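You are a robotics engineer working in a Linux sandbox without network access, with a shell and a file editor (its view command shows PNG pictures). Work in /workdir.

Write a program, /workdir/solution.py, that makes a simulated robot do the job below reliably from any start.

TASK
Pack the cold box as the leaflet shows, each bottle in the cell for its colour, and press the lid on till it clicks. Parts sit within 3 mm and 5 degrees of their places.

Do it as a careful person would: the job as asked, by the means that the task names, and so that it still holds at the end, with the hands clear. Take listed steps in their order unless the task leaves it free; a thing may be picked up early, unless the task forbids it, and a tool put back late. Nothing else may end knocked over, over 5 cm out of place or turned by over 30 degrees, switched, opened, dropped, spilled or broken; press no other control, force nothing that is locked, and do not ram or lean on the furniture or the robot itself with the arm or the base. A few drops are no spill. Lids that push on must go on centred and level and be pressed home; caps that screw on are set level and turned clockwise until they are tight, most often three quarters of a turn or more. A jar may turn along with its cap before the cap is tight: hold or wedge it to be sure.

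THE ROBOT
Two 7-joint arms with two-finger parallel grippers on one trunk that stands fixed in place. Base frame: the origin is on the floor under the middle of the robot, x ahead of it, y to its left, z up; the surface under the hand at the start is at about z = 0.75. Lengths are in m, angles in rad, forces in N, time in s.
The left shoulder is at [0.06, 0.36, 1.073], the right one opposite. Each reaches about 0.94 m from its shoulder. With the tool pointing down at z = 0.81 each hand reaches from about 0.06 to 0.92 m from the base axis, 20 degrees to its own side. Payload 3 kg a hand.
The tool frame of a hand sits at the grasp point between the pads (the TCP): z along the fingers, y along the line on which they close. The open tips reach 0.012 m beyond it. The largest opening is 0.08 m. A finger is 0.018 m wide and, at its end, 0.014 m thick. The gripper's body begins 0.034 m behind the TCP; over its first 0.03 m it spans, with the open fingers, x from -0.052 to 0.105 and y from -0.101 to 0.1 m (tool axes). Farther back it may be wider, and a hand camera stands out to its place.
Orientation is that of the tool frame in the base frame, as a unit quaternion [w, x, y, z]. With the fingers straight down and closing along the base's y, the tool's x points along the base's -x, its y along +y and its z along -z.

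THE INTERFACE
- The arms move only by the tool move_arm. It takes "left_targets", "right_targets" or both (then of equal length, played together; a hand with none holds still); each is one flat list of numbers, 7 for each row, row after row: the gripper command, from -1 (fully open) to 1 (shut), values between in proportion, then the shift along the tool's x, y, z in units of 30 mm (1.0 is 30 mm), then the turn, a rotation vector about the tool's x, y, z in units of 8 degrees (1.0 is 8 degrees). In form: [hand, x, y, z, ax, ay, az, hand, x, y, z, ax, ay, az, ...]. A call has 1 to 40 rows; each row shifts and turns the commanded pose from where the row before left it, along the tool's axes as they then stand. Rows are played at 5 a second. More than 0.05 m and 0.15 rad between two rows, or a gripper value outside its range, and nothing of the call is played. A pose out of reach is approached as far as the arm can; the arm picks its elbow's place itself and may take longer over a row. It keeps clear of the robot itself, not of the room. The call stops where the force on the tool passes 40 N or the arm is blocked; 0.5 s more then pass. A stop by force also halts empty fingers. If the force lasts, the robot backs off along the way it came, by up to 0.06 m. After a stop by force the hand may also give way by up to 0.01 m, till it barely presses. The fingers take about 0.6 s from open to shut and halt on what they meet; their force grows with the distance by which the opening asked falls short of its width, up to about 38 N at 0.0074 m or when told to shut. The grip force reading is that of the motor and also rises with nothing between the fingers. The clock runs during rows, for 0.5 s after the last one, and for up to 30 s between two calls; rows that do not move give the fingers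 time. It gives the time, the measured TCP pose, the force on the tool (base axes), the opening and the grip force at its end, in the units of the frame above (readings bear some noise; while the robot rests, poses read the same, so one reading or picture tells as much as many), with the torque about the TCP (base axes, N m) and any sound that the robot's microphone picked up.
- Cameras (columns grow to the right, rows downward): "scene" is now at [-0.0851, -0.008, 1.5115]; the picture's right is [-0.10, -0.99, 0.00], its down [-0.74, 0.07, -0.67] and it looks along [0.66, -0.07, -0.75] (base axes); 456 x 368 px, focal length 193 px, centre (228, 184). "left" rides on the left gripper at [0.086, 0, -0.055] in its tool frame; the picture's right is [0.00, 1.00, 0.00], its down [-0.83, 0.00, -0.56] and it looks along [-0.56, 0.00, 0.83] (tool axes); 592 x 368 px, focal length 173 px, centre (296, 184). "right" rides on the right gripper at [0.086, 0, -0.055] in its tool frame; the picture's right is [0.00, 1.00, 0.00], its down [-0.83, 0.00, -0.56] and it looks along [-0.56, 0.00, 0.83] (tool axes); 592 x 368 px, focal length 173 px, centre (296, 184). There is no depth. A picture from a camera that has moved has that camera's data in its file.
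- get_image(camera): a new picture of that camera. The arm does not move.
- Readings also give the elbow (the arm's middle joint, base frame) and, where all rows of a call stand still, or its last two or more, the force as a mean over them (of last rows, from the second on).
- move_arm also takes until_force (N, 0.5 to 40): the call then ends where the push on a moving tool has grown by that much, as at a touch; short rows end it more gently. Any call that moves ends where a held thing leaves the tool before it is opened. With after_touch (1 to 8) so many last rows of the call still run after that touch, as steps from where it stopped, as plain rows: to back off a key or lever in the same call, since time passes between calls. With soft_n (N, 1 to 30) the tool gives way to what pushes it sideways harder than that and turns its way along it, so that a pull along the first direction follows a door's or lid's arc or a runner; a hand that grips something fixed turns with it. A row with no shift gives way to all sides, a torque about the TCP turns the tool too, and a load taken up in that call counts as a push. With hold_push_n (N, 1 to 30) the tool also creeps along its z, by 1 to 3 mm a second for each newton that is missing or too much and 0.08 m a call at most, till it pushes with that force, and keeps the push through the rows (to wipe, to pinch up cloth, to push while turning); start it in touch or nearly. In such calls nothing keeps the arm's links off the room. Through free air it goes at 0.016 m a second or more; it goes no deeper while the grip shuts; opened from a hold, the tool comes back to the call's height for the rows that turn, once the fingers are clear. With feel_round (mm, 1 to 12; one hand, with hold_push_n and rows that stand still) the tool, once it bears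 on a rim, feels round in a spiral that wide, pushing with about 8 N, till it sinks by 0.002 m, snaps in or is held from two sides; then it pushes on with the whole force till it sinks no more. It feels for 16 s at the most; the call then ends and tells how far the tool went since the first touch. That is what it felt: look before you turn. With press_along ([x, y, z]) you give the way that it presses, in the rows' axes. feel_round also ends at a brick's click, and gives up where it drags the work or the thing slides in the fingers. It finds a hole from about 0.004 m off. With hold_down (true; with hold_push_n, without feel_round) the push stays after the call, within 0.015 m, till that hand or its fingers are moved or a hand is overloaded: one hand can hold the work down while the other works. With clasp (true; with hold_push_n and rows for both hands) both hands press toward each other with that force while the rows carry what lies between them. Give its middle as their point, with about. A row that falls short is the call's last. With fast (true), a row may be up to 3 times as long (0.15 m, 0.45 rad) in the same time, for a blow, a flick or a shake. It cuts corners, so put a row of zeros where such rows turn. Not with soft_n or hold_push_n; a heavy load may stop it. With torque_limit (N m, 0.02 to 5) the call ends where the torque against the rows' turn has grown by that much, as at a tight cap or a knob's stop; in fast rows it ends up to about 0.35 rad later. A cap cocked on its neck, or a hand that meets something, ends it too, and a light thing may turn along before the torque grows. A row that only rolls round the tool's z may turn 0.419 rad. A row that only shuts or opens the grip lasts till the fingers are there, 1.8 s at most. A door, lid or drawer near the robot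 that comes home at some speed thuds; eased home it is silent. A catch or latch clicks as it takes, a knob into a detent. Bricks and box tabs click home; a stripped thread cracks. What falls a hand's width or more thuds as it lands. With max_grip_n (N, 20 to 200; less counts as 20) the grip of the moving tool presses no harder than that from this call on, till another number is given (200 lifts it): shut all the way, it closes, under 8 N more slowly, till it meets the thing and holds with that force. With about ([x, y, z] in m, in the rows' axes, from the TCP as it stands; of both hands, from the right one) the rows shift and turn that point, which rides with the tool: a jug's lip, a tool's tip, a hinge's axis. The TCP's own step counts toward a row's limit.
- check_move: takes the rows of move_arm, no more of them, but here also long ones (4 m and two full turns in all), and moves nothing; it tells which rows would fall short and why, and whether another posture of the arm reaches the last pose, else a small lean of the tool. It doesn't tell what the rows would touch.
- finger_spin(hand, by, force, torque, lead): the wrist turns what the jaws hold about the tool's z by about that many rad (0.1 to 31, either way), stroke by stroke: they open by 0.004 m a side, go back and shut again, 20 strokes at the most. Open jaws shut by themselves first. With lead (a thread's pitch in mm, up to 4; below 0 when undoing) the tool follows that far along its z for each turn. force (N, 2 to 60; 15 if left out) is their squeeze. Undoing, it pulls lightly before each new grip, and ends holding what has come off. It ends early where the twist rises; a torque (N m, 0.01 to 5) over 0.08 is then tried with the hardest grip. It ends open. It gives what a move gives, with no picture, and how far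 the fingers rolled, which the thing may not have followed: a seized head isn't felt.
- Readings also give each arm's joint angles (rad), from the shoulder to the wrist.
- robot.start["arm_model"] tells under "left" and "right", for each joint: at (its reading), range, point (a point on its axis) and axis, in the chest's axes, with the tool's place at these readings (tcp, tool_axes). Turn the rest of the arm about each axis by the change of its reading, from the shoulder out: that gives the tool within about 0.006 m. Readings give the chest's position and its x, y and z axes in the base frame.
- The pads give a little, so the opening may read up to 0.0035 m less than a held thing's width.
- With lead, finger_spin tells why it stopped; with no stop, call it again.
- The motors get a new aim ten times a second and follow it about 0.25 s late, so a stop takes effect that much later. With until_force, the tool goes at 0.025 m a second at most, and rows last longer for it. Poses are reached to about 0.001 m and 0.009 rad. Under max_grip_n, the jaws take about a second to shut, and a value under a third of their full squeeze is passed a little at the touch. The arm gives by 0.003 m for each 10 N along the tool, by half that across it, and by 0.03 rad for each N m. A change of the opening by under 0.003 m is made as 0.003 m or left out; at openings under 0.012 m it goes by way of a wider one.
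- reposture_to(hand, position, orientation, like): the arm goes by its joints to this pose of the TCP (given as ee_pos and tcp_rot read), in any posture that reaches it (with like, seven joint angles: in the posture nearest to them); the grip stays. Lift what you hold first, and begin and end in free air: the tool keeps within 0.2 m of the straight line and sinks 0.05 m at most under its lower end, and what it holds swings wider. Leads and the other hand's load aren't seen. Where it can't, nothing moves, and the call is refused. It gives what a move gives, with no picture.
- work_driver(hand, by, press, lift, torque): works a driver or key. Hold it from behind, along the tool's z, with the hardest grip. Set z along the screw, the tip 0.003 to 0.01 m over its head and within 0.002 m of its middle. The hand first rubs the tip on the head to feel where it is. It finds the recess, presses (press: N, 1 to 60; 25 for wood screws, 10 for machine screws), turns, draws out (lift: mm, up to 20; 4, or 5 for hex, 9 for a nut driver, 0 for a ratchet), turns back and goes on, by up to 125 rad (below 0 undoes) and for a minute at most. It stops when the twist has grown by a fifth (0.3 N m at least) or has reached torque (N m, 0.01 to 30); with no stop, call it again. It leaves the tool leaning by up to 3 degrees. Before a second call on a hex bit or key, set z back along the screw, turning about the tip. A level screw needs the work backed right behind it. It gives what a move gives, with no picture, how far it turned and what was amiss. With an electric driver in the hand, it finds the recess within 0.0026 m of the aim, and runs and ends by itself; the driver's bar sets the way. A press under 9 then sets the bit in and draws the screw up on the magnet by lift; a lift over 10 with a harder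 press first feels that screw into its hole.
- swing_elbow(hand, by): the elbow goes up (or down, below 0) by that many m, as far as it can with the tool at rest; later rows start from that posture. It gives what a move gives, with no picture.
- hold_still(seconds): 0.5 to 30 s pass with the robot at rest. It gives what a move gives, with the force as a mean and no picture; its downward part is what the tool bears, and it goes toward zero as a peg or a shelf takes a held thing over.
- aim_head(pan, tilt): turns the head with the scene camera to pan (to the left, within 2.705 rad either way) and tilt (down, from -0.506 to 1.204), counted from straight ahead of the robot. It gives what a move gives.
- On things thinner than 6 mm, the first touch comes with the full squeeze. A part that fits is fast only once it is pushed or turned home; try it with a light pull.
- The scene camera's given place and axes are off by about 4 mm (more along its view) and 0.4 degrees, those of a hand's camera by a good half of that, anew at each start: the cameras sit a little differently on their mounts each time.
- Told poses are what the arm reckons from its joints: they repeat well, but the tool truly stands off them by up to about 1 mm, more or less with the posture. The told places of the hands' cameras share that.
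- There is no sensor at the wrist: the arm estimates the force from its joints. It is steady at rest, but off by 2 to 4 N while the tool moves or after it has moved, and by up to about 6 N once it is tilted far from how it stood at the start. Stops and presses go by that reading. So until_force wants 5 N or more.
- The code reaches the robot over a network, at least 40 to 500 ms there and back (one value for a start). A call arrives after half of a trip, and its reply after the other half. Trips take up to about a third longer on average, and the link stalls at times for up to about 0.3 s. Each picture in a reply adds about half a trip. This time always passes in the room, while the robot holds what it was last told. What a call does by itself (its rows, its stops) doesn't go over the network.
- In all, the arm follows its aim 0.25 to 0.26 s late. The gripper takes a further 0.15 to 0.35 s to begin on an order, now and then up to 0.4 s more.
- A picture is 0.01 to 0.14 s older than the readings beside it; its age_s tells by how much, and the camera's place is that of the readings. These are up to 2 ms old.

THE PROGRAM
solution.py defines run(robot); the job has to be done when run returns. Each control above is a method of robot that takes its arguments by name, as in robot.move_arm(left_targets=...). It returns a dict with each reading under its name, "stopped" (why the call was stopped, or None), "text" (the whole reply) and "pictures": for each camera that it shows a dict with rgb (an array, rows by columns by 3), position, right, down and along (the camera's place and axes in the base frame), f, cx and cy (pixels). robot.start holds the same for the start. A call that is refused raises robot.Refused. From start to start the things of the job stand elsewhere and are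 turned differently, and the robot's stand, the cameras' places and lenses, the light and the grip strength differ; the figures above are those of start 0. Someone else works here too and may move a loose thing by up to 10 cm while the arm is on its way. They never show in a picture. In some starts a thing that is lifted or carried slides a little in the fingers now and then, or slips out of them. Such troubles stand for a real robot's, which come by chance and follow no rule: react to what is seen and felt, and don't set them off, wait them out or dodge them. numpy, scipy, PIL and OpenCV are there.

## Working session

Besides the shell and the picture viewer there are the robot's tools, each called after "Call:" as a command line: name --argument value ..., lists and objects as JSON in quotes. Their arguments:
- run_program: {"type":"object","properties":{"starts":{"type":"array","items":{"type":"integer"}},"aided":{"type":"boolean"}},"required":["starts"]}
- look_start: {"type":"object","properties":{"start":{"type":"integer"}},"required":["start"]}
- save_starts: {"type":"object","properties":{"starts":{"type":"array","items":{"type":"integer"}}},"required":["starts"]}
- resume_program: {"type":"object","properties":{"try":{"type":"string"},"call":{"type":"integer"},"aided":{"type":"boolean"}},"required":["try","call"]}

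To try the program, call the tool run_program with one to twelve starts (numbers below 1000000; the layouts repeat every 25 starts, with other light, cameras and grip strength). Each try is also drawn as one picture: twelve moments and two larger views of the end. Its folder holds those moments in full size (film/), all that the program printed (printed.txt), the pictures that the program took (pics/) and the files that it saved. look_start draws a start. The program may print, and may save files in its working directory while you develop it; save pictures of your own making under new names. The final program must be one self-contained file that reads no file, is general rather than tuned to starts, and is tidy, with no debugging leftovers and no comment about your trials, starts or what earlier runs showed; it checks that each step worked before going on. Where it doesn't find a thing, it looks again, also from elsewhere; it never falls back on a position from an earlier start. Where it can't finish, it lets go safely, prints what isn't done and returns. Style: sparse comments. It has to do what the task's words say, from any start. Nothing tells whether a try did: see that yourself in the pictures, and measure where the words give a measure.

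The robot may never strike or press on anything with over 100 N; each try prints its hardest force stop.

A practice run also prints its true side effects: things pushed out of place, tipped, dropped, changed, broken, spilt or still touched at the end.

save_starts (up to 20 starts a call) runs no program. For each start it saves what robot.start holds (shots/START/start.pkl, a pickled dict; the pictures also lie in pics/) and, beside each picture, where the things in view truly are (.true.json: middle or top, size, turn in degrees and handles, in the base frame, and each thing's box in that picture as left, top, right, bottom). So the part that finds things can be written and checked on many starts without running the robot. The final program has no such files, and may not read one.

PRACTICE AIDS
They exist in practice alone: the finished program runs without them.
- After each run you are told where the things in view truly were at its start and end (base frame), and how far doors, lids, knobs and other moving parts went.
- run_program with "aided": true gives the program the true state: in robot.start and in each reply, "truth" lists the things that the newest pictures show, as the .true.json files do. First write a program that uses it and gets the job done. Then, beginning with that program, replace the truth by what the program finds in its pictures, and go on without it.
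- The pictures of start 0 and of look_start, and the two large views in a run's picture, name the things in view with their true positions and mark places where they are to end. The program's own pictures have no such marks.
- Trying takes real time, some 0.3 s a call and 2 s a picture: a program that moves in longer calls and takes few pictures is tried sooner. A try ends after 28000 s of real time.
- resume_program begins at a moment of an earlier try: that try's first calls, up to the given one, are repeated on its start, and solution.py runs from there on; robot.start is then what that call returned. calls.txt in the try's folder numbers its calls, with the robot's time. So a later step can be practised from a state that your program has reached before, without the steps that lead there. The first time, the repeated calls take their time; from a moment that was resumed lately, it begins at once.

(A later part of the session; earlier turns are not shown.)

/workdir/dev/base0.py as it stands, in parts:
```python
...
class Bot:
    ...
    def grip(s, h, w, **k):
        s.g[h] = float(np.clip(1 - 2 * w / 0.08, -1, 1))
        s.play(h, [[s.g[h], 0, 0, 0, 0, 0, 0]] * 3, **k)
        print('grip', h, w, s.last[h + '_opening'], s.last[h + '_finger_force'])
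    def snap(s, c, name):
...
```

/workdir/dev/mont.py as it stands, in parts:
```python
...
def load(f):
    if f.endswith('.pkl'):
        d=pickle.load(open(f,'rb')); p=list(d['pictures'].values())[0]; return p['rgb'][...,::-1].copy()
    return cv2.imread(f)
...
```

Call:
run_program --starts '[10]'

```text
start 10: the program ran to its end; ended at 78 s after 68 calls; force stops 0; side effects: none; picture: runs/005_start10/film.png
truly, at the start (base frame, m): long divider middle [0.521, 0.18, 0.787], turned -90.0 degrees; short divider middle [0.465, 0.245, 0.787], turned -90.0 degrees; short divider middle [0.465, 0.115, 0.787], turned -90.0 degrees; ice pack middle [0.498, -0.085, 0.802], turned -90.0 degrees; ice pack middle [0.498, -0.165, 0.802], turned -90.0 degrees; pink yoghurt bottle middle [0.686, -0.125, 0.805], turned -90.0 degrees; yellow yoghurt bottle middle [0.455, -0.319, 0.771], turned -179.0 degrees; green yoghurt bottle middle [0.608, -0.05, 0.805], turned -90.0 degrees; yellow yoghurt bottle middle [0.686, -0.05, 0.805], turned -90.0 degrees; green yoghurt bottle middle [0.701, -0.33, 0.796], turned 42.0 degrees; pink yoghurt bottle middle [0.661, -0.209, 0.805], turned -179.0 degrees; temperature logger middle [0.508, 0.005, 0.803], turned -90.0 degrees; cold box lid middle [0.639, 0.458, 0.795], turned 104.0 degrees; cold box middle [0.645, 0.15, 0.801], turned -90.0 degrees; packing board middle [0.583, 0.15, 0.767], turned -90.0 degrees; cold box leaflet middle [0.861, -0.201, 0.883], turned -89.0 degrees
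truly, at the end (base frame, m): long divider middle [0.521, 0.18, 0.787], turned -90.0 degrees; short divider middle [0.465, 0.245, 0.787], turned -90.0 degrees; short divider middle [0.465, 0.115, 0.787], turned -90.0 degrees; ice pack middle [0.498, -0.085, 0.802], turned -90.0 degrees; ice pack middle [0.498, -0.165, 0.802], turned -90.0 degrees; pink yoghurt bottle middle [0.686, -0.125, 0.805], turned -90.0 degrees; yellow yoghurt bottle middle [0.455, -0.319, 0.771], turned -179.0 degrees; green yoghurt bottle middle [0.608, -0.05, 0.805], turned -90.0 degrees; yellow yoghurt bottle middle [0.686, -0.05, 0.805], turned -90.0 degrees; green yoghurt bottle middle [0.701, -0.33, 0.796], turned 42.0 degrees; pink yoghurt bottle middle [0.661, -0.209, 0.805], turned -179.0 degrees; temperature logger middle [0.508, 0.005, 0.803], turned -90.0 degrees; cold box lid middle [0.639, 0.458, 0.795], turned 104.0 degrees; cold box middle [0.645, 0.15, 0.801], turned -90.0 degrees; packing board middle [0.583, 0.15, 0.767], turned -90.0 degrees; woven sack middle [0.942, 0.255, 1.122]
 1.927, -0.059, 0.833, 1.951] [-2.6, 1.1, 2.2]
yaw2 [ 1.   0.9 -0.3] err [ 1.   0.9 -0.3] [0.16 0.   0.19] [0.241, 0.387, 0.11, 1.927, -0.058, 0.833, 1.96] [-2.1, -0.5, 2.2]
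yaw3 [ 0.9  0.8 -0.3] err [ 0.9  0.8 -0.3] [0.16 0.   0.02] [0.241, 0.387, 0.11, 1.927, -0.058, 0.833, 1.96] [-2.2, -0.5, 2.1]
yaw4 [ 1.   0.9 -0.2] err [ 1.   0.9 -0.2] [ 0.16  0.   -0.16] [0.241, 0.387, 0.11, 1.927, -0.058, 0.833, 1.96] [-2.3, -0.5, 2.1]
yaw5 [ 0.9  0.9 -0.3] err [ 0.9  0.9 -0.3] [0.16 0.   0.16] [0.241, 0.387, 0.108, 1.927, -0.058, 0.833, 1.969] [-1.5, 0.3, 1.6]
yaw6 [ 1.   0.9 -0.2] err [ 1.   0.9 -0.2] [ 0.16  0.   -0.01] [0.241, 0.387, 0.108, 1.927, -0.058, 0.833, 1.969] [-1.2, 0.2, 1.5]
down1 [ 0.8  0.7 -3.5] err [ 0.8  0.4 -0.5] [0.08 0.08 0.05] [0.239, 0.393, 0.11, 1.927, -0.059, 0.826, 1.953] [-0.7, -0.2, 0.8]
down2 [ 0.8  0.9 -6.5] err [ 0.8  0.3 -0.5] [0.08 0.08 0.05] [0.241, 0.396, 0.11, 1.929, -0.059, 0.82, 1.953] [0.1, -0.8, 2.5]
down3 [ 1.   0.9 -9.3] err [ 1.   0.  -0.3] [0.08 0.08 0.05] [0.241, 0.401, 0.11, 1.93, -0.061, 0.813, 1.953] [-1.2, -0.9, 0.7]
down4 [  0.5   1.6 -12. ] err [0.5 0.4 0. ] [ 0.08  0.08 -0.04] [0.241, 0.405, 0.108, 1.934, -0.061, 0.808, 1.951] [-0.5, 2.0, 1.4]
down5 [  0.5   1.8 -15. ] err [0.5 0.3 0. ] [0.08 0.08 0.05] [0.241, 0.408, 0.108, 1.936, -0.061, 0.801, 1.953] [-2.6, 0.4, 0.4]
down6 [  0.4   2.  -18.3] err [ 0.4  0.2 -0.3] [0.08 0.08 0.05] [0.241, 0.414, 0.106, 1.937, -0.063, 0.794, 1.953] [-1.4, 2.1, 2.1]
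slow1 [ 0.4  0.6 -5.4] err [ 0.4  0.3 -0.4] [0.08 0.08 0.05] [0.243, 0.394, 0.108, 1.93, -0.058, 0.82, 1.953] [-3.8, -1.1, 1.1]
slow2 [ 0.6  0.7 -9.8] err [0.6 0.1 0.2] [0.08 0.08 0.05] [0.244, 0.401, 0.106, 1.932, -0.059, 0.812, 1.953] [-1.6, 0.6, 0.4]
slow3 [  0.4  -0.2 -15.4] err [ 0.4 -1.1 -0.4] [0.08 0.08 0.05] [0.246, 0.41, 0.105, 1.934, -0.061, 0.801, 1.955] [-0.3, 0.2, 1.8]
slow4 [  0.4   0.  -20.7] err [ 0.4 -1.2 -0.7] [0.08 0.08 0.05] [0.246, 0.419, 0.105, 1.936, -0.061, 0.791, 1.955] [-1.2, 0.2, 2.1]
uf1 [ 0.6 -1.  -4.9] err [ 0.6 -1.3  0.1] [0.08 0.08 0.05] [0.248, 0.394, 0.105, 1.927, -0.058, 0.824, 1.953] [-1.0, 0.3, 1.0]
uf2 [  0.9  -0.7 -10.2] err [ 0.9 -1.3 -0.2] [0.08 0.08 0.05] [0.248, 0.403, 0.103, 1.929, -0.058, 0.813, 1.953] [-2.4, -2.4, 0.9]
uf3 [  0.5  -0.4 -15.7] err [ 0.5 -1.3 -0.7] [0.08 0.08 0.05] [0.25, 0.412, 0.103, 1.932, -0.059, 0.801, 1.955] [-1.6, 0.6, 1.7]
uf4 [  0.6  -0.5 -20. ] err [ 0.6 -1.7  0. ] [0.08 0.08 0.05] [0.25, 0.419, 0.101, 1.934, -0.059, 0.792, 1.955] [-2.0, 1.5, 0.1]
```

```bash
cd /workdir && cat runs/005_start10/printed.txt | tr -s ' '
```

```text
arrive [0.9 0.2 0.2] err [0.9 0.2 0.2] [0.08 0.08 0.21] [0.234, 0.389, 0.117, 1.923, -0.061, 0.836, 1.958] [-1.4, 0.4, 0.1]
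still [ 0.7 0.3 -0.1] err [ 0.7 0.3 -0.1] [ 0.16 -0. 0.05] [0.234, 0.387, 0.119, 1.925, -0.061, 0.833, 1.955] [-1.7, 0.1, 0.1]
from 0 1 [ 0.7 0.8 -0.3] err [ 0.7 0.8 -0.3] [ 0.16 -0. 0.05] [0.234, 0.386, 0.117, 1.927, -0.061, 0.831, 1.955] [-2.6, 0.9, 1.8]
from 0 -1 [ 0.9 0. -0.5] err [ 0.9 0. -0.5] [ 0.16 -0. 0.05] [0.236, 0.387, 0.117, 1.925, -0.061, 0.833, 1.955] [-1.5, -0.4, 0.4]
from 1 1 [0.6 0.4 0. ] err [0.6 0.4 0. ] [ 0.16 -0. 0.05] [0.236, 0.387, 0.115, 1.927, -0.061, 0.833, 1.955] [-2.7, -0.2, 1.7]
from 1 -1 [ 0.5 -0.1 -0.4] err [ 0.5 -0.1 -0.4] [ 0.16 -0. 0.05] [0.237, 0.387, 0.115, 1.927, -0.059, 0.831, 1.953] [0.7, 1.1, 0.7]
from 2 1 [ 0.5 0.1 -0.6] err [ 0.5 0.1 -0.6] [ 0.16 -0. 0.05] [0.237, 0.387, 0.113, 1.927, -0.059, 0.831, 1.955] [-0.9, 0.6, 0.8]
from 2 -1 [ 0.4 0.3 -0.4] err [ 0.4 0.3 -0.4] [ 0.16 -0. 0.05] [0.237, 0.386, 0.113, 1.927, -0.059, 0.833, 1.953] [-2.8, -0.1, -0.1]
from1.5 0 1 [ 0.3 0.5 -0.3] err [ 0.3 0.5 -0.3] [ 0.16 -0. 0.05] [0.239, 0.386, 0.113, 1.927, -0.059, 0.831, 1.953] [-1.3, 0.8, 1.3]
from1.5 0 -1 [0.4 0.3 0. ] err [0.4 0.3 0. ] [ 0.16 -0. 0.05] [0.239, 0.386, 0.113, 1.927, -0.059, 0.833, 1.953] [-0.1, -0.8, 0.7]
from1.5 1 1 [ 0.6 0.5 -0.1] err [ 0.6 0.5 -0.1] [ 0.16 -0. 0.05] [0.239, 0.386, 0.113, 1.927, -0.059, 0.833, 1.953] [-1.1, 0.1, 1.3]
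from1.5 1 -1 [ 0.4 0.3 -0.3] err [ 0.4 0.3 -0.3] [ 0.16 -0. 0.05] [0.239, 0.386, 0.112, 1.927, -0.059, 0.831, 1.953] [-2.5, 1.3, 1.5]
y1 [ 0.4 0.3 -0.2] err [ 0.4 0. -0.2] [ 0.16 -0. 0.05] [0.239, 0.386, 0.112, 1.927, -0.059, 0.833, 1.953] [-2.4, 1.2, 1.6]
y2 [ 0.4 0.3 -0.2] err [ 0.4 -0.3 -0.2] [ 0.16 -0. 0.05] [0.239, 0.386, 0.112, 1.927, -0.059, 0.833, 1.953] [-2.5, 1.1, 1.4]
y3 [ 0.2 1.5 -0.2] err [ 0.2 0.6 -0.2] [ 0.16 -0. 0.05] [0.237, 0.386, 0.112, 1.929, -0.059, 0.831, 1.951] [-1.9, -0.8, 2.1]
y4 [ 0.3 1.4 -0.2] err [ 0.3 0.2 -0.2] [ 0.16 -0. 0.05] [0.237, 0.386, 0.112, 1.929, -0.059, 0.831, 1.951] [-2.0, -0.8, 2.1]
y5 [ 0.2 1.4 -0.2] err [ 0.2 -0.1 -0.2] [ 0.16 -0. 0.05] [0.237, 0.386, 0.112, 1.929, -0.059, 0.831, 1.951] [-2.1, -0.9, 2.0]
y6 [ 0. 2.2 -0.3] err [ 0. 0.4 -0.3] [ 0.16 -0. 0.05] [0.236, 0.384, 0.112, 1.932, -0.058, 0.831, 1.95] [-1.8, -1.3, 1.5]
y7 [ 0. 2.2 -0.2] err [ 0. 0.1 -0.2] [ 0.16 -0. 0.05] [0.236, 0.384, 0.112, 1.932, -0.058, 0.831, 1.95] [-1.9, -1.0, 1.5]
y8 [ 0. 2.1 -0.2] err [ 0. -0.3 -0.2] [ 0.16 -0. 0.05] [0.236, 0.384, 0.112, 1.932, -0.058, 0.831, 1.95] [-1.5, -1.2, 1.6]
y7 [ 0. 2.2 -0.2] err [ 0. 0.1 -0.2] [ 0.16 -0. 0.05] [0.236, 0.384, 0.112, 1.932, -0.058, 0.831, 1.95] [-1.6, -1.2, 1.5]
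y6 [ 0. 2.2 -0.2] err [ 0. 0.4 -0.2] [ 0.16 -0. 0.05] [0.236, 0.384, 0.112, 1.932, -0.058, 0.831, 1.95] [-1.6, -1.3, 1.6]
y5 [ 0. 2.2 -0.2] err [ 0. 0.7 -0.2] [ 0.16 -0. 0.05] [0.236, 0.384, 0.112, 1.932, -0.058, 0.831, 1.95] [-1.7, -1.3, 1.5]
y4 [ 0.3 1.3 -0.2] err [ 0.3 0.1 -0.2] [ 0.16 -0. 0.05] [0.237, 0.386, 0.112, 1.929, -0.059, 0.831, 1.951] [-2.6, -0.7, 1.5]
y3 [ 0.2 1.4 -0.2] err [ 0.2 0.5 -0.2] [ 0.16 -0. 0.05] [0.237, 0.386, 0.112, 1.929, -0.059, 0.831, 1.951] [-2.6, -0.7, 1.6]
y2 [ 0.3 1.4 -0.2] err [ 0.3 0.8 -0.2] [ 0.16 -0. 0.05] [0.237, 0.386, 0.112, 1.929, -0.059, 0.831, 1.951] [-2.8, -0.6, 1.6]
y1 [ 0.4 0.5 -0.2] err [ 0.4 0.2 -0.2] [ 0.16 -0. 0.05] [0.239, 0.386, 0.112, 1.927, -0.059, 0.833, 1.953] [-3.1, 1.3, 2.1]
y0 [ 0.4 0.5 -0.3] err [ 0.4 0.5 -0.3] [ 0.16 -0. 0.05] [0.239, 0.386, 0.112, 1.927, -0.059, 0.833, 1.953] [-3.2, 1.4, 2.1]
x1 [ 0.4 0.5 -0.3] err [ 0.1 0.5 -0.3] [ 0.16 -0. 0.05] [0.239, 0.386, 0.112, 1.927, -0.059, 0.833, 1.953] [-3.3, 1.0, 2.0]
x2 [ 1.5 0.7 -0.1] err [ 0.9 0.7 -0.1] [ 0.16 -0. 0.05] [0.239, 0.389, 0.112, 1.923, -0.059, 0.833, 1.951] [-3.2, 1.0, 2.4]
x3 [ 1.4 0.6 -0.2] err [ 0.5 0.6 -0.2] [ 0.16 -0. 0.05] [0.239, 0.389, 0.112, 1.923, -0.059, 0.833, 1.951] [-3.4, 1.0, 2.6]
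x4 [ 1.4 0.6 -0.2] err [ 0.2 0.6 -0.2] [ 0.16 -0. 0.05] [0.239, 0.389, 0.112, 1.923, -0.059, 0.833, 1.951] [-3.2, 0.7, 2.5]
x5 [ 1.4 0.6 -0.2] err [-0.1 0.6 -0.2] [ 0.16 -0. 0.05] [0.239, 0.389, 0.112, 1.923, -0.059, 0.833, 1.951] [-3.3, 0.9, 2.4]
x6 [ 2.4 0.9 -0.2] err [ 0.6 0.9 -0.2] [ 0.16 -0. 0.05] [0.237, 0.391, 0.112, 1.92, -0.059, 0.834, 1.951] [-3.9, 1.2, 1.7]
yaw1 [ 1. 0.8 -0.2] err [ 1. 0.8 -0.2] [ 0.16 0. -0.13] [0.239, 0.387, 0.112, 1.927, -0.059, 0.833, 1.951] [-2.6, 1.1, 2.2]
yaw2 [ 1. 0.9 -0.3] err [ 1. 0.9 -0.3] [0.16 0. 0.19] [0.241, 0.387, 0.11, 1.927, -0.058, 0.833, 1.96] [-2.1, -0.5, 2.2]
yaw3 [ 0.9 0.8 -0.3] err [ 0.9 0.8 -0.3] [0.16 0. 0.02] [0.241, 0.387, 0.11, 1.927, -0.058, 0.833, 1.96] [-2.2, -0.5, 2.1]
yaw4 [ 1. 0.9 -0.2] err [ 1. 0.9 -0.2] [ 0.16 0. -0.16] [0.241, 0.387, 0.11, 1.927, -0.058, 0.833, 1.96] [-2.3, -0.5, 2.1]
yaw5 [ 0.9 0.9 -0.3] err [ 0.9 0.9 -0.3] [0.16 0. 0.16] [0.241, 0.387, 0.108, 1.927, -0.058, 0.833, 1.969] [-1.5, 0.3, 1.6]
yaw6 [ 1. 0.9 -0.2] err [ 1. 0.9 -0.2] [ 0.16 0. -0.01] [0.241, 0.387, 0.108, 1.927, -0.058, 0.833, 1.969] [-1.2, 0.2, 1.5]
down1 [ 0.8 0.7 -3.5] err [ 0.8 0.4 -0.5] [0.08 0.08 0.05] [0.239, 0.393, 0.11, 1.927, -0.059, 0.826, 1.953] [-0.7, -0.2, 0.8]
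down2 [ 0.8 0.9 -6.5] err [ 0.8 0.3 -0.5] [0.08 0.08 0.05] [0.241, 0.396, 0.11, 1.929, -0.059, 0.82, 1.953] [0.1, -0.8, 2.5]
down3 [ 1. 0.9 -9.3] err [ 1. 0. -0.3] [0.08 0.08 0.05] [0.241, 0.401, 0.11, 1.93, -0.061, 0.813, 1.953] [-1.2, -0.9, 0.7]
down4 [ 0.5 1.6 -12. ] err [0.5 0.4 0. ] [ 0.08 0.08 -0.04] [0.241, 0.405, 0.108, 1.934, -0.061, 0.808, 1.951] [-0.5, 2.0, 1.4]
down5 [ 0.5 1.8 -15. ] err [0.5 0.3 0. ] [0.08 0.08 0.05] [0.241, 0.408, 0.108, 1.936, -0.061, 0.801, 1.953] [-2.6, 0.4, 0.4]
down6 [ 0.4 2. -18.3] err [ 0.4 0.2 -0.3] [0.08 0.08 0.05] [0.241, 0.414, 0.106, 1.937, -0.063, 0.794, 1.953] [-1.4, 2.1, 2.1]
slow1 [ 0.4 0.6 -5.4] err [ 0.4 0.3 -0.4] [0.08 0.08 0.05] [0.243, 0.394, 0.108, 1.93, -0.058, 0.82, 1.953] [-3.8, -1.1, 1.1]
slow2 [ 0.6 0.7 -9.8] err [0.6 0.1 0.2] [0.08 0.08 0.05] [0.244, 0.401, 0.106, 1.932, -0.059, 0.812, 1.953] [-1.6, 0.6, 0.4]
slow3 [ 0.4 -0.2 -15.4] err [ 0.4 -1.1 -0.4] [0.08 0.08 0.05] [0.246, 0.41, 0.105, 1.934, -0.061, 0.801, 1.955] [-0.3, 0.2, 1.8]
slow4 [ 0.4 0. -20.7] err [ 0.4 -1.2 -0.7] [0.08 0.08 0.05] [0.246, 0.419, 0.105, 1.936, -0.061, 0.791, 1.955] [-1.2, 0.2, 2.1]
uf1 [ 0.6 -1. -4.9] err [ 0.6 -1.3 0.1] [0.08 0.08 0.05] [0.248, 0.394, 0.105, 1.927, -0.058, 0.824, 1.953] [-1.0, 0.3, 1.0]
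uf2 [ 0.9 -0.7 -10.2] err [ 0.9 -1.3 -0.2] [0.08 0.08 0.05] [0.248, 0.403, 0.103, 1.929, -0.058, 0.813, 1.953] [-2.4, -2.4, 0.9]
uf3 [ 0.5 -0.4 -15.7] err [ 0.5 -1.3 -0.7] [0.08 0.08 0.05] [0.25, 0.412, 0.103, 1.932, -0.059, 0.801, 1.955] [-1.6, 0.6, 1.7]
uf4 [ 0.6 -0.5 -20. ] err [ 0.6 -1.7 0. ] [0.08 0.08 0.05] [0.25, 0.419, 0.101, 1.934, -0.059, 0.792, 1.955] [-2.0, 1.5, 0.1]
```

```bash
cd /workdir && cat > dev/util.py <<'E'
import pickle,glob,cv2,numpy as np
from scipy.spatial.transform import Rotation as Rot
def rz(a): return Rot.from_rotvec([0,0,a]).as_matrix()
def loadp(f):
    d=pickle.load(open(f,'rb')); h=list(d['pictures'])[0]; p=d['pictures'][h]; p['d']=d; p['h']=h; return p
def proj(p,X):
    d=X-p['position']; z=d@p['along']; return np.stack([p['cx']+p['f']*(d@p['right'])/z,p['cy']+p['f']*(d@p['down'])/z],-1)
def ortho(p,o,u,v,ur,vr,s,grid=0.01,gain=1):
    U,V=np.meshgrid(np.arange(ur[0],ur[1],1/s),np.arange(vr[1],vr[0],-1/s))
    q=proj(p,o+U[...,None]*u+V[...,None]*v).astype(np.float32)-0.5
    im=cv2.remap(p['rgb'][...,::-1],q[...,0],q[...,1],cv2.INTER_CUBIC)
    im=np.clip(im*float(gain),0,255).astype(np.uint8)
    for a in np.arange(np.ceil(ur[0]/grid),ur[1]/grid):
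        for b in np.arange(np.ceil(vr[0]/grid),vr[1]/grid):
            x,y=int(round((a*grid-ur[0])*s)),int(round((vr[1]-b*grid)*s))
            cv2.circle(im,(x,y),1,(0,0,255) if a%5==0 or b%5==0 else (0,255,255),-1)
        cv2.putText(im,'%d'%round(a*grid*1000),(x-10,12),0,0.35,(255,255,0))
    for b in np.arange(np.ceil(vr[0]/grid),vr[1]/grid):
        cv2.putText(im,'%d'%round(b*grid*1000),(0,int((vr[1]-b*grid)*s)+4),0,0.35,(255,255,0))
    return im
E
cat > /tmp/a.py <<'E'
import sys; sys.path.insert(0,'/workdir/dev')
from util import *
F=sorted(glob.glob('/workdir/runs/004_start10/*_v.pkl'))
B=rz(-np.pi/2); o=np.array([.645,.15,0])
ims=[ortho(loadp(F[i]),o+[0,0,z],B[:,0],B[:,1],(-.145,.145),(-.075,.075),3000,gain=1.2) for i,z in [(1,.843),(1,.825),(2,.825),(3,.825),(5,.825),(8,.825)]]
cv2.imwrite('/workdir/v/a.png',np.vstack([np.hstack(ims[i:i+2]) for i in (0,2,4)]))
E
python3 /tmp/a.py
```

```text
(no output)
```

View /workdir/v/a.png

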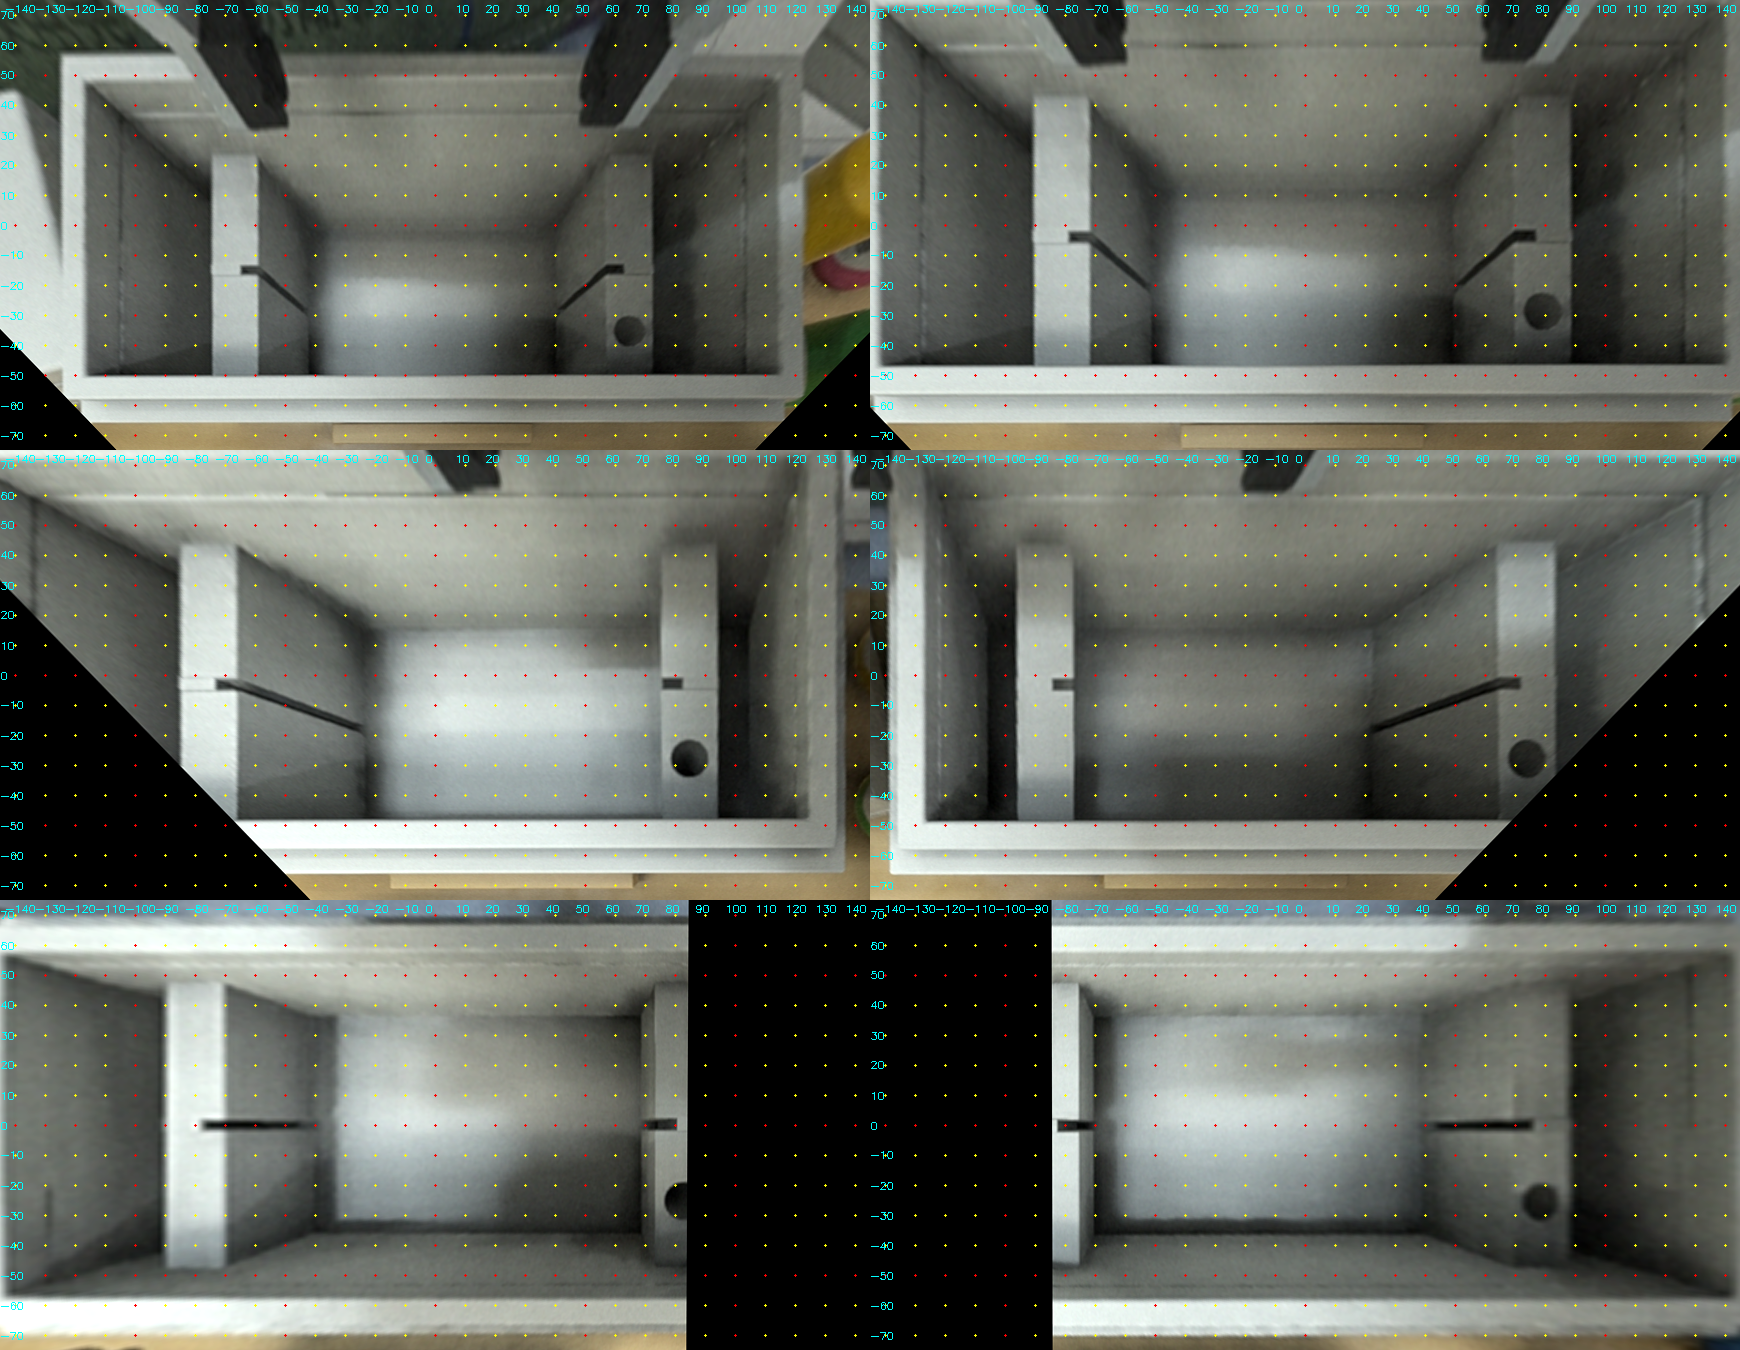

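```bash
cd /workdir && cat > dev/meas.py <<'E'
from util import *
def boxsegs(x0,x1,y0,y1,z0,z1,which='tvb'):
    c=[(x0,y0),(x1,y0),(x1,y1),(x0,y1)]; s=[]
    for i in range(4):
        a,b=c[i],c[(i+1)%4]
        if 't' in which: s.append([(*a,z1),(*b,z1)])
        if 'b' in which: s.append([(*a,z0),(*b,z0)])
        if 'v' in which: s.append([(*a,z0),(*a,z1)])
    return s
def circ(x,y,z,r,n=24):
    t=np.linspace(0,2*np.pi,n+1); r=r*1.004; P=np.c_[x+r*np.cos(t),y+r*np.sin(t),z+0*t]; return [[P[i],P[i+1]] for i in range(n)]
def hidden(c,P,boxes,m=0.0004):
    h=np.zeros(len(P),bool); d=P-c; d[np.abs(d)<1e-9]=1e-9
    for b in boxes:
        b=np.array(b).reshape(3,2); t0=(b[:,0]+m-c)/d; t1=(b[:,1]-m-c)/d
        lo=np.minimum(t0,t1).max(1); hi=np.maximum(t0,t1).min(1); h|=(lo<hi)&(lo<1)&(hi>0)
    return h
def handmask(p):
    m=np.zeros(p['rgb'].shape[:2],np.uint8); m[316:]=1
    w=p['d'][p['h']+'_opening']/2
    for s in (1,-1):
        for (y0,y1,z0,z1) in [(w-.002,w+.016,-.012,.013),(w,w+.028,-.04,-.008)]:
            P=np.array([[x,s*y,z] for x in(-.012,.012) for y in (y0,y1) for z in (z0,z1)])-[.086,0,-.055]
            z=P@[-.5624,0,.8268]; q=np.c_[296+p['f']*P[:,1]/z,184+p['f']*(P@[-.8268,0,-.5624])/z]
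            cv2.fillConvexPoly(m,cv2.convexHull(q.round().astype(np.int32)),1)
    return cv2.dilate(m,np.ones((9,9)))
def cam(p,e):
    R=np.c_[p['right'],p['down'],p['along']]; u,_,v=np.linalg.svd(R); R=u@v
    return p['position']+R@e[:3], R@Rot.from_rotvec(e[3:6]).as_matrix()
def pr(p,c,R,X):
    d=(X-c)@R; return np.c_[p['cx']+p['f']*d[:,0]/d[:,2],p['cy']+p['f']*d[:,1]/d[:,2]],d[:,2]
def measure(p,q,n,r):
    s=np.arange(-r-1.5,r+1.51,.5); t=np.c_[-n[:,1],n[:,0]]; prof=0
    for k in(-1.5,0,1.5):
        g=(q[:,None]+s[None,:,None]*n[:,None]+k*t[:,None]-.5).astype(np.float32)
        prof=prof+cv2.remap(p['im'],g[...,0],g[...,1],cv2.INTER_CUBIC)/3
    g=np.linalg.norm(prof[:,2:]-prof[:,:-2],axis=2); s=s[1:-1]
    pk=(g[:,1:-1]>=g[:,:-2])&(g[:,1:-1]>g[:,2:]); sc=pk*np.sqrt(g[:,1:-1])*np.exp(-.5*(s[1:-1]/(.7*r))**2)
    i=sc.argmax(1)+1; k=np.arange(len(q)); a,b,c=g[k,i-1],g[k,i],g[k,i+1]
    return s[i]+.25*(a-c)/np.minimum(a-2*b+c,-1e-6), b*(sc.max(1)>0)
def fit(P,model,D,sig,frame,e0=None,esig=None,radii=(4,4,3,3,2,2,1.5,1.5),psig=(.0003,.0006),show=None,verbose=True):
    """model(D,campos_local)->segs,boxes ; frame(D)->o,R"""
    keys=[k for k in D if sig.get(k,.003)>0]; nk=len(keys); N=len(P)
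    x0=np.r_[[D[k] for k in keys],np.zeros(6) if e0 is None else e0,np.zeros(6*N)]
    sg=np.r_[[sig.get(k,.003) for k in keys],[.0025]*3+[.004]*3 if esig is None else esig,([psig[0]]*3+[psig[1]]*3)*N]; x=x0.copy()
    for p in P: p['im']=cv2.GaussianBlur(p['rgb'].astype(np.float32),(0,0),.5); p['m']=handmask(p)
    def geo(x,i):
        d=dict(D); d.update(zip(keys,x)); o,B=frame(d); c,R=cam(P[i],x[nk:nk+6]+x[nk+6+6*i:nk+12+6*i]); c=(c-o)@B; R=B.T@R
        s,b=model(d,c); return np.array(s,float),b,c,R
    for r in radii:
        H=np.diag(1/sg**2); gv=(x0-x)/sg**2; res=[]; vis=[]
        for i,p in enumerate(P):
            S,bx,c,R=geo(x,i); L=np.linalg.norm(S[:,1]-S[:,0],axis=1); n=np.maximum(1,(L/.003).astype(int))
            idx=np.repeat(np.arange(len(S)),n); t=np.concatenate([(np.arange(k)+.5)/k for k in n])[:,None]
            pts=lambda S:S[idx,0]*(1-t)+S[idx,1]*t
            X=pts(S); q,z=pr(p,c,R,X); q2,_=pr(p,c,R,X+1e-3*(S[idx,1]-S[idx,0])); T=q2-q; T/=np.linalg.norm(T,axis=1)[:,None]+1e-12; nn=np.c_[-T[:,1],T[:,0]]
            ok=(z>.02)&(q[:,0]>6)&(q[:,0]<586)&(q[:,1]>6)&(q[:,1]<360)&~hidden(c,X,bx); ok[ok]=p['m'][q[ok,1].astype(int),q[ok,0].astype(int)]==0
            vis.append(q[ok])
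            if ok.sum()<3: continue
            idx,t,q,nn=idx[ok],t[ok],q[ok],nn[ok]; d,st=measure(p,q,nn,r)
            w=np.clip((st-3)/15,0,1)/(1+(d/(.3*r))**2)/.5**2
            J=np.zeros((len(q),len(x)))
            for j in list(range(nk))+list(range(nk+6+6*i,nk+12+6*i)):
                y=x.copy(); y[j]+=1e-6; S2,_,c2,R2=geo(y,i); J[:,j]=((pr(p,c2,R2,pts(S2))[0]-q)*nn).sum(1)/1e-6
            J[:,nk:nk+6]=J[:,nk+6+6*i:nk+12+6*i]
            H+=J.T@(J*w[:,None]); gv+=J.T@(w*d); res.append(np.abs(d[st>10]))
        x+=np.linalg.solve(H,gv)
    sd=np.sqrt(np.diag(np.linalg.inv(H)))
    if verbose:
        print('med res',np.median(np.concatenate(res)).round(3),'; '.join('%s %.2f(%.2f)'%(k,x[j]*1e3,sd[j]*1e3) for j,k in enumerate(keys)))
        print('cam',(x[nk:nk+6]*1e3).round(2),(sd[nk:nk+6]*1e3).round(2),'per-pic rms',(x[nk+6:].reshape(-1,6).std(0)*1e3).round(2))
    ims=[]
    for i in show or []:
        im=cv2.resize(P[i]['rgb'][...,::-1],None,fx=4,fy=4,interpolation=cv2.INTER_CUBIC)
        for a in vis[i]: cv2.circle(im,(int(a[0]*4),int(a[1]*4)),1,(0,0,255),-1)
        lo=np.maximum(vis[i].min(0)*4-40,0).astype(int); hi=(vis[i].max(0)*4+40).astype(int)
        ims.append(im[lo[1]:hi[1],lo[0]:hi[0]][::-1,::-1])
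    d=dict(D); d.update(zip(keys,x)); return d,x[nk:nk+6],ims,x[nk+6:].reshape(-1,6)
def tile(ims,f,W=1800):
    rows=[[]]
    for i in ims:
        if i.shape[1]>W: i=cv2.resize(i,None,fx=W/i.shape[1],fy=W/i.shape[1],interpolation=cv2.INTER_AREA)
        if sum(j.shape[1] for j in rows[-1])+i.shape[1]>W: rows.append([])
        rows[-1].append(i)
    out=[]
    for r in rows:
        h=max(i.shape[0] for i in r); a=np.hstack([cv2.copyMakeBorder(np.ascontiguousarray(i),0,h-i.shape[0],0,0,0) for i in r]); out.append(cv2.copyMakeBorder(a,0,0,0,W-a.shape[1],0))
    cv2.imwrite(f,np.vstack(out))
E
cat > dev/m1.py <<'E'
from meas import *
F=sorted(glob.glob('/workdir/runs/004_start10/*_v.pkl')); P=[loadp(f) for f in F[:12]+F[17:18]]
class O:
    def __init__(s,d): s.__dict__.update(d)
def model(d,c):
    d=O(d); S=boxsegs(-d.ox,d.ox,-d.oy,d.oy,0,d.zs,'tvb')+boxsegs(-d.lx,d.lx,-d.ly,d.ly,d.zs,d.zt,'t')+boxsegs(-d.ix,d.ix,-d.iy,d.iy,d.zs,d.zt,'t'); Bx=[]
    for s in(1,-1):
        S+=[[(s*d.r1,-d.iy,d.zr),(s*d.r1,d.iy,d.zr)],[(s*d.r0,-d.iy,d.zr),(s*d.r0,-d.gw,d.zr)],[(s*d.r0,d.iy,d.zr),(s*d.r0,d.gw,d.zr)],[(s*d.gx,-d.gw,d.zr),(s*d.gx,d.gw,d.zr)],
            [(s*d.r0,-d.iy,d.zf),(s*d.r0,d.iy,d.zf)],[(-d.r0,s*d.iy,d.zf),(d.r0,s*d.iy,d.zf)]]
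        for u in(1,-1): S+=[[(s*d.r0,u*d.gw,d.zr),(s*d.gx,u*d.gw,d.zr)],[(s*d.r0,u*d.iy,d.zr),(s*d.r1,u*d.iy,d.zr)],[(s*d.r0,u*d.gw,d.zr),(s*d.r0,u*d.gw,d.zf)]]
        Bx+=[[*sorted((s*d.ix,s*d.ox)),-d.oy,d.oy,0,d.zs],[*sorted((s*d.ix,s*d.lx)),-d.ly,d.ly,0,d.zt],[-d.ox,d.ox,*sorted((s*d.iy,s*d.oy)),0,d.zs],[-d.lx,d.lx,*sorted((s*d.iy,s*d.ly)),0,d.zt],[*sorted((s*d.r0,s*d.r1)),-d.oy,d.oy,0,d.zr]]
    S+=circ(d.hx,d.hy,d.zr,d.hr)
    return S,Bx+[[-.05,.05,-.078,-.066,0,.012]]
D=dict(x=.645,y=.15,a=-np.pi/2,z=.759,ox=.134,oy=.0665,zs=.074,zt=.084,lx=.126,ly=.0585,ix=.118,iy=.0505,r0=.075,r1=.095,zr=.06,gw=.002,gx=.0835,zf=.012,hx=.085,hy=-.0265,hr=.0065)
fr=lambda d:(np.array([d['x'],d['y'],d['z']]),rz(d['a']))
e=None
for it in range(3):
    D,e,ims,pp=fit(P,model,D,dict(a=.02,zt=0,z=.001,ox=.0003,oy=.0003),fr,e0=e,show=[1,6,11])
tile(ims,'/workdir/v/a.png'); pickle.dump((D,e),open('/tmp/m1.pkl','wb'))
E
cd dev && time python3 m1.py
```

```text
Traceback (most recent call last):
  File "/workdir/dev/m1.py", line 18, in <module>
    D,e,ims,pp=fit(P,model,D,dict(a=.02,zt=0,z=.001,ox=.0003,oy=.0003),fr,e0=e,show=[1,6,11])
               ~~~^^^^^^^^^^^^^^^^^^^^^^^^^^^^^^^^^^^^^^^^^^^^^^^^^^^^^^^^^^^^^^^^^^^^^^^^^^^
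  File "/workdir/dev/meas.py", line 46, in fit
    for p in P: p['im']=cv2.GaussianBlur(p['rgb'].astype(np.float32),(0,0),.5); p['m']=handmask(p)
                                                                                       ~~~~~~~~^^^
  File "/workdir/dev/meas.py", line 20, in handmask
    w=p['d'][p['h']+'_opening']/2
      ~~~~~~^^^^^^^^^^^^^^^^^^^
KeyError: 'left_opening'

real	0m0.345s
user	0m0.444s
sys	0m0.040s
```

View /workdir/v/a.png

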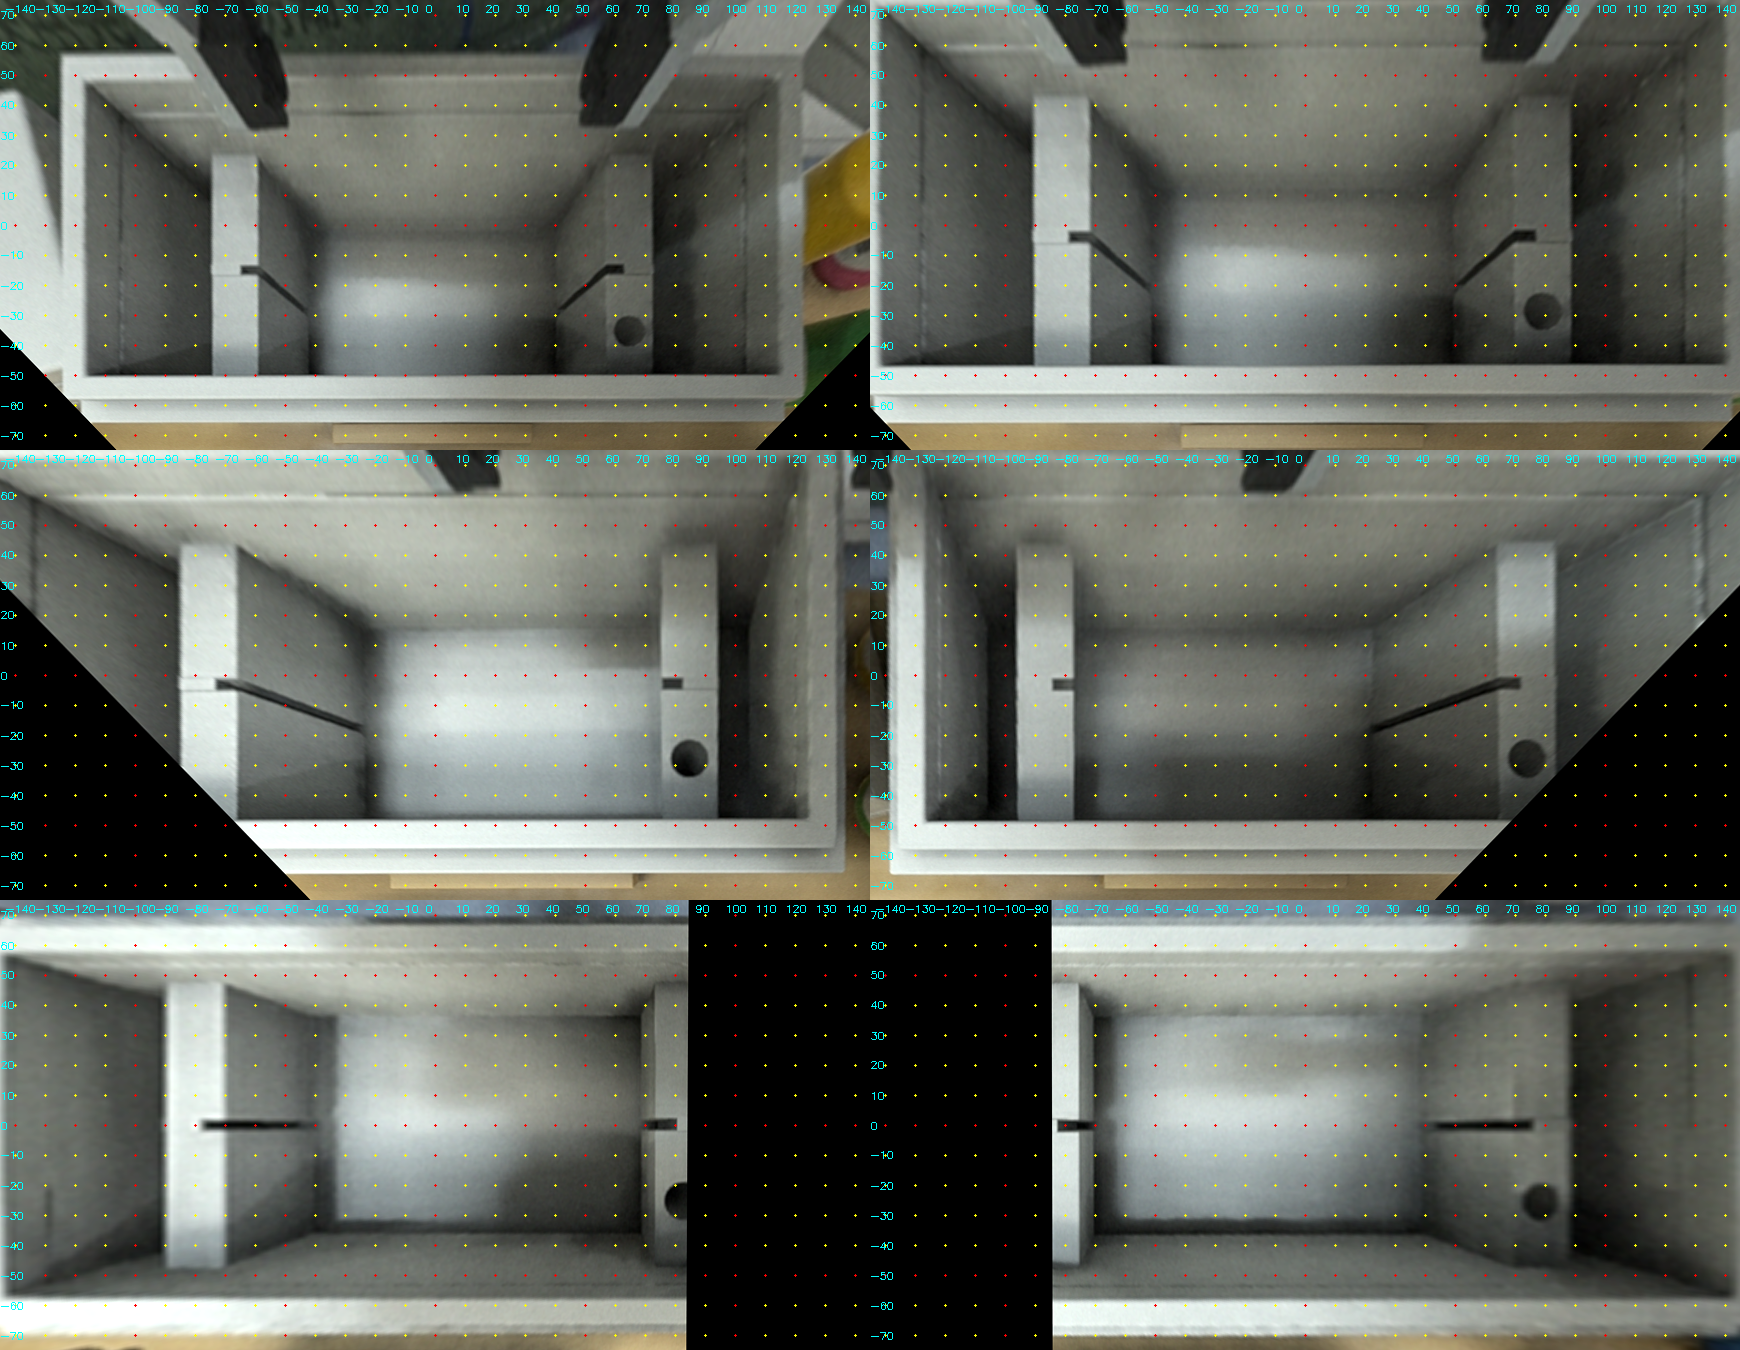

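```bash
cd /workdir/dev && sed -i "s/p\['d'\]\[p\['h'\]+'_opening'\]/p.get('open',.08)/" meas.py && time python3 m1.py
```

```text
med res 0.172 x 645.14(0.11); y 151.12(0.11); a -1569.87(1.16); z 758.79(0.93); ox 134.03(0.12); oy 66.41(0.06); zs 73.87(0.03); lx 125.90(0.12); ly 58.37(0.06); ix 118.06(0.11); iy 50.51(0.05); r0 75.98(0.07); r1 96.21(0.09); zr 60.23(0.04); gw 2.01(0.02); gx 83.70(0.13); zf 16.93(0.08); hx 86.08(0.09); hy -26.82(0.05); hr 6.59(0.03)
cam [ 0.05  0.31 -1.58  1.08  0.29  1.03] [0.16 0.53 0.78 0.24 0.67 0.97] per-pic rms [0.19 0.2  0.18 0.71 0.29 0.21]
med res 0.172 x 645.15(0.11); y 151.12(0.11); a -1569.94(1.16); z 758.81(0.93); ox 134.03(0.12); oy 66.41(0.06); zs 73.88(0.03); lx 125.90(0.12); ly 58.37(0.06); ix 118.06(0.11); iy 50.50(0.05); r0 75.98(0.07); r1 96.20(0.09); zr 60.23(0.04); gw 2.01(0.02); gx 83.70(0.12); zf 16.95(0.08); hx 86.08(0.09); hy -26.82(0.05); hr 6.59(0.03)
cam [ 0.06  0.33 -1.6   1.12  0.25  1.1 ] [0.16 0.53 0.78 0.24 0.67 0.97] per-pic rms [0.19 0.2  0.18 0.71 0.29 0.21]
med res 0.172 x 645.15(0.11); y 151.12(0.11); a -1569.95(1.16); z 758.83(0.93); ox 134.03(0.12); oy 66.41(0.06); zs 73.88(0.03); lx 125.90(0.12); ly 58.37(0.06); ix 118.06(0.11); iy 50.50(0.05); r0 75.98(0.07); r1 96.20(0.09); zr 60.23(0.04); gw 2.01(0.02); gx 83.69(0.12); zf 16.95(0.08); hx 86.08(0.09); hy -26.82(0.05); hr 6.59(0.03)
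cam [ 0.06  0.34 -1.62  1.12  0.25  1.1 ] [0.16 0.53 0.78 0.24 0.67 0.97] per-pic rms [0.19 0.2  0.18 0.71 0.29 0.21]
real	0m3.020s
user	0m5.753s
sys	0m0.112s
```

```bash
cd /workdir/dev && cat > /tmp/a.py <<'E'
import sys; sys.path.insert(0,'/workdir/dev')
from meas import *
D,e=pickle.load(open('/tmp/m1.pkl','rb'))
F=sorted(glob.glob('/workdir/runs/004_start10/*_v.pkl')); G=sorted(glob.glob('/workdir/runs/003_start10/*.pkl'))
def L(f):
    p=loadp(f); c,R=cam(p,e); p['position']=c; p['right'],p['down'],p['along']=R.T; return p
B=rz(-np.pi/2); o=np.array([.6451,.1511,.759]); X,Y,Z=B.T
ims=[ortho(L(F[11]),o+B@[-.03,-.1255,0],X,Z,(-.095,.095),(-.005,.065),4500,gain=1.5),
ortho(L(G[10]),o+B@[-.03,-.1225,0],X,Z,(-.095,.095),(-.005,.065),4500,gain=1.5),
ortho(L(G[14]),o+B@[.035,-.1815,0],X,Z,(-.06,.06),(-.005,.065),4500,gain=1.5),
ortho(L(G[15]),o+B@[.145,-.137,0],X,Z,(-.03,.03),(-.005,.1),4000,gain=1.5),
ortho(L(G[15]),o+B@[.2,-.037,0],X,Z,(-.03,.03),(-.005,.1),4000,gain=1.5),
ortho(L(G[15]),o+B@[.225,-.147,0],Y,Z,(-.06,.06),(-.005,.1),4000,gain=1.5)]
tile(ims,'/workdir/v/a.png')
E
python3 /tmp/a.py
```

```text
(no output)
```

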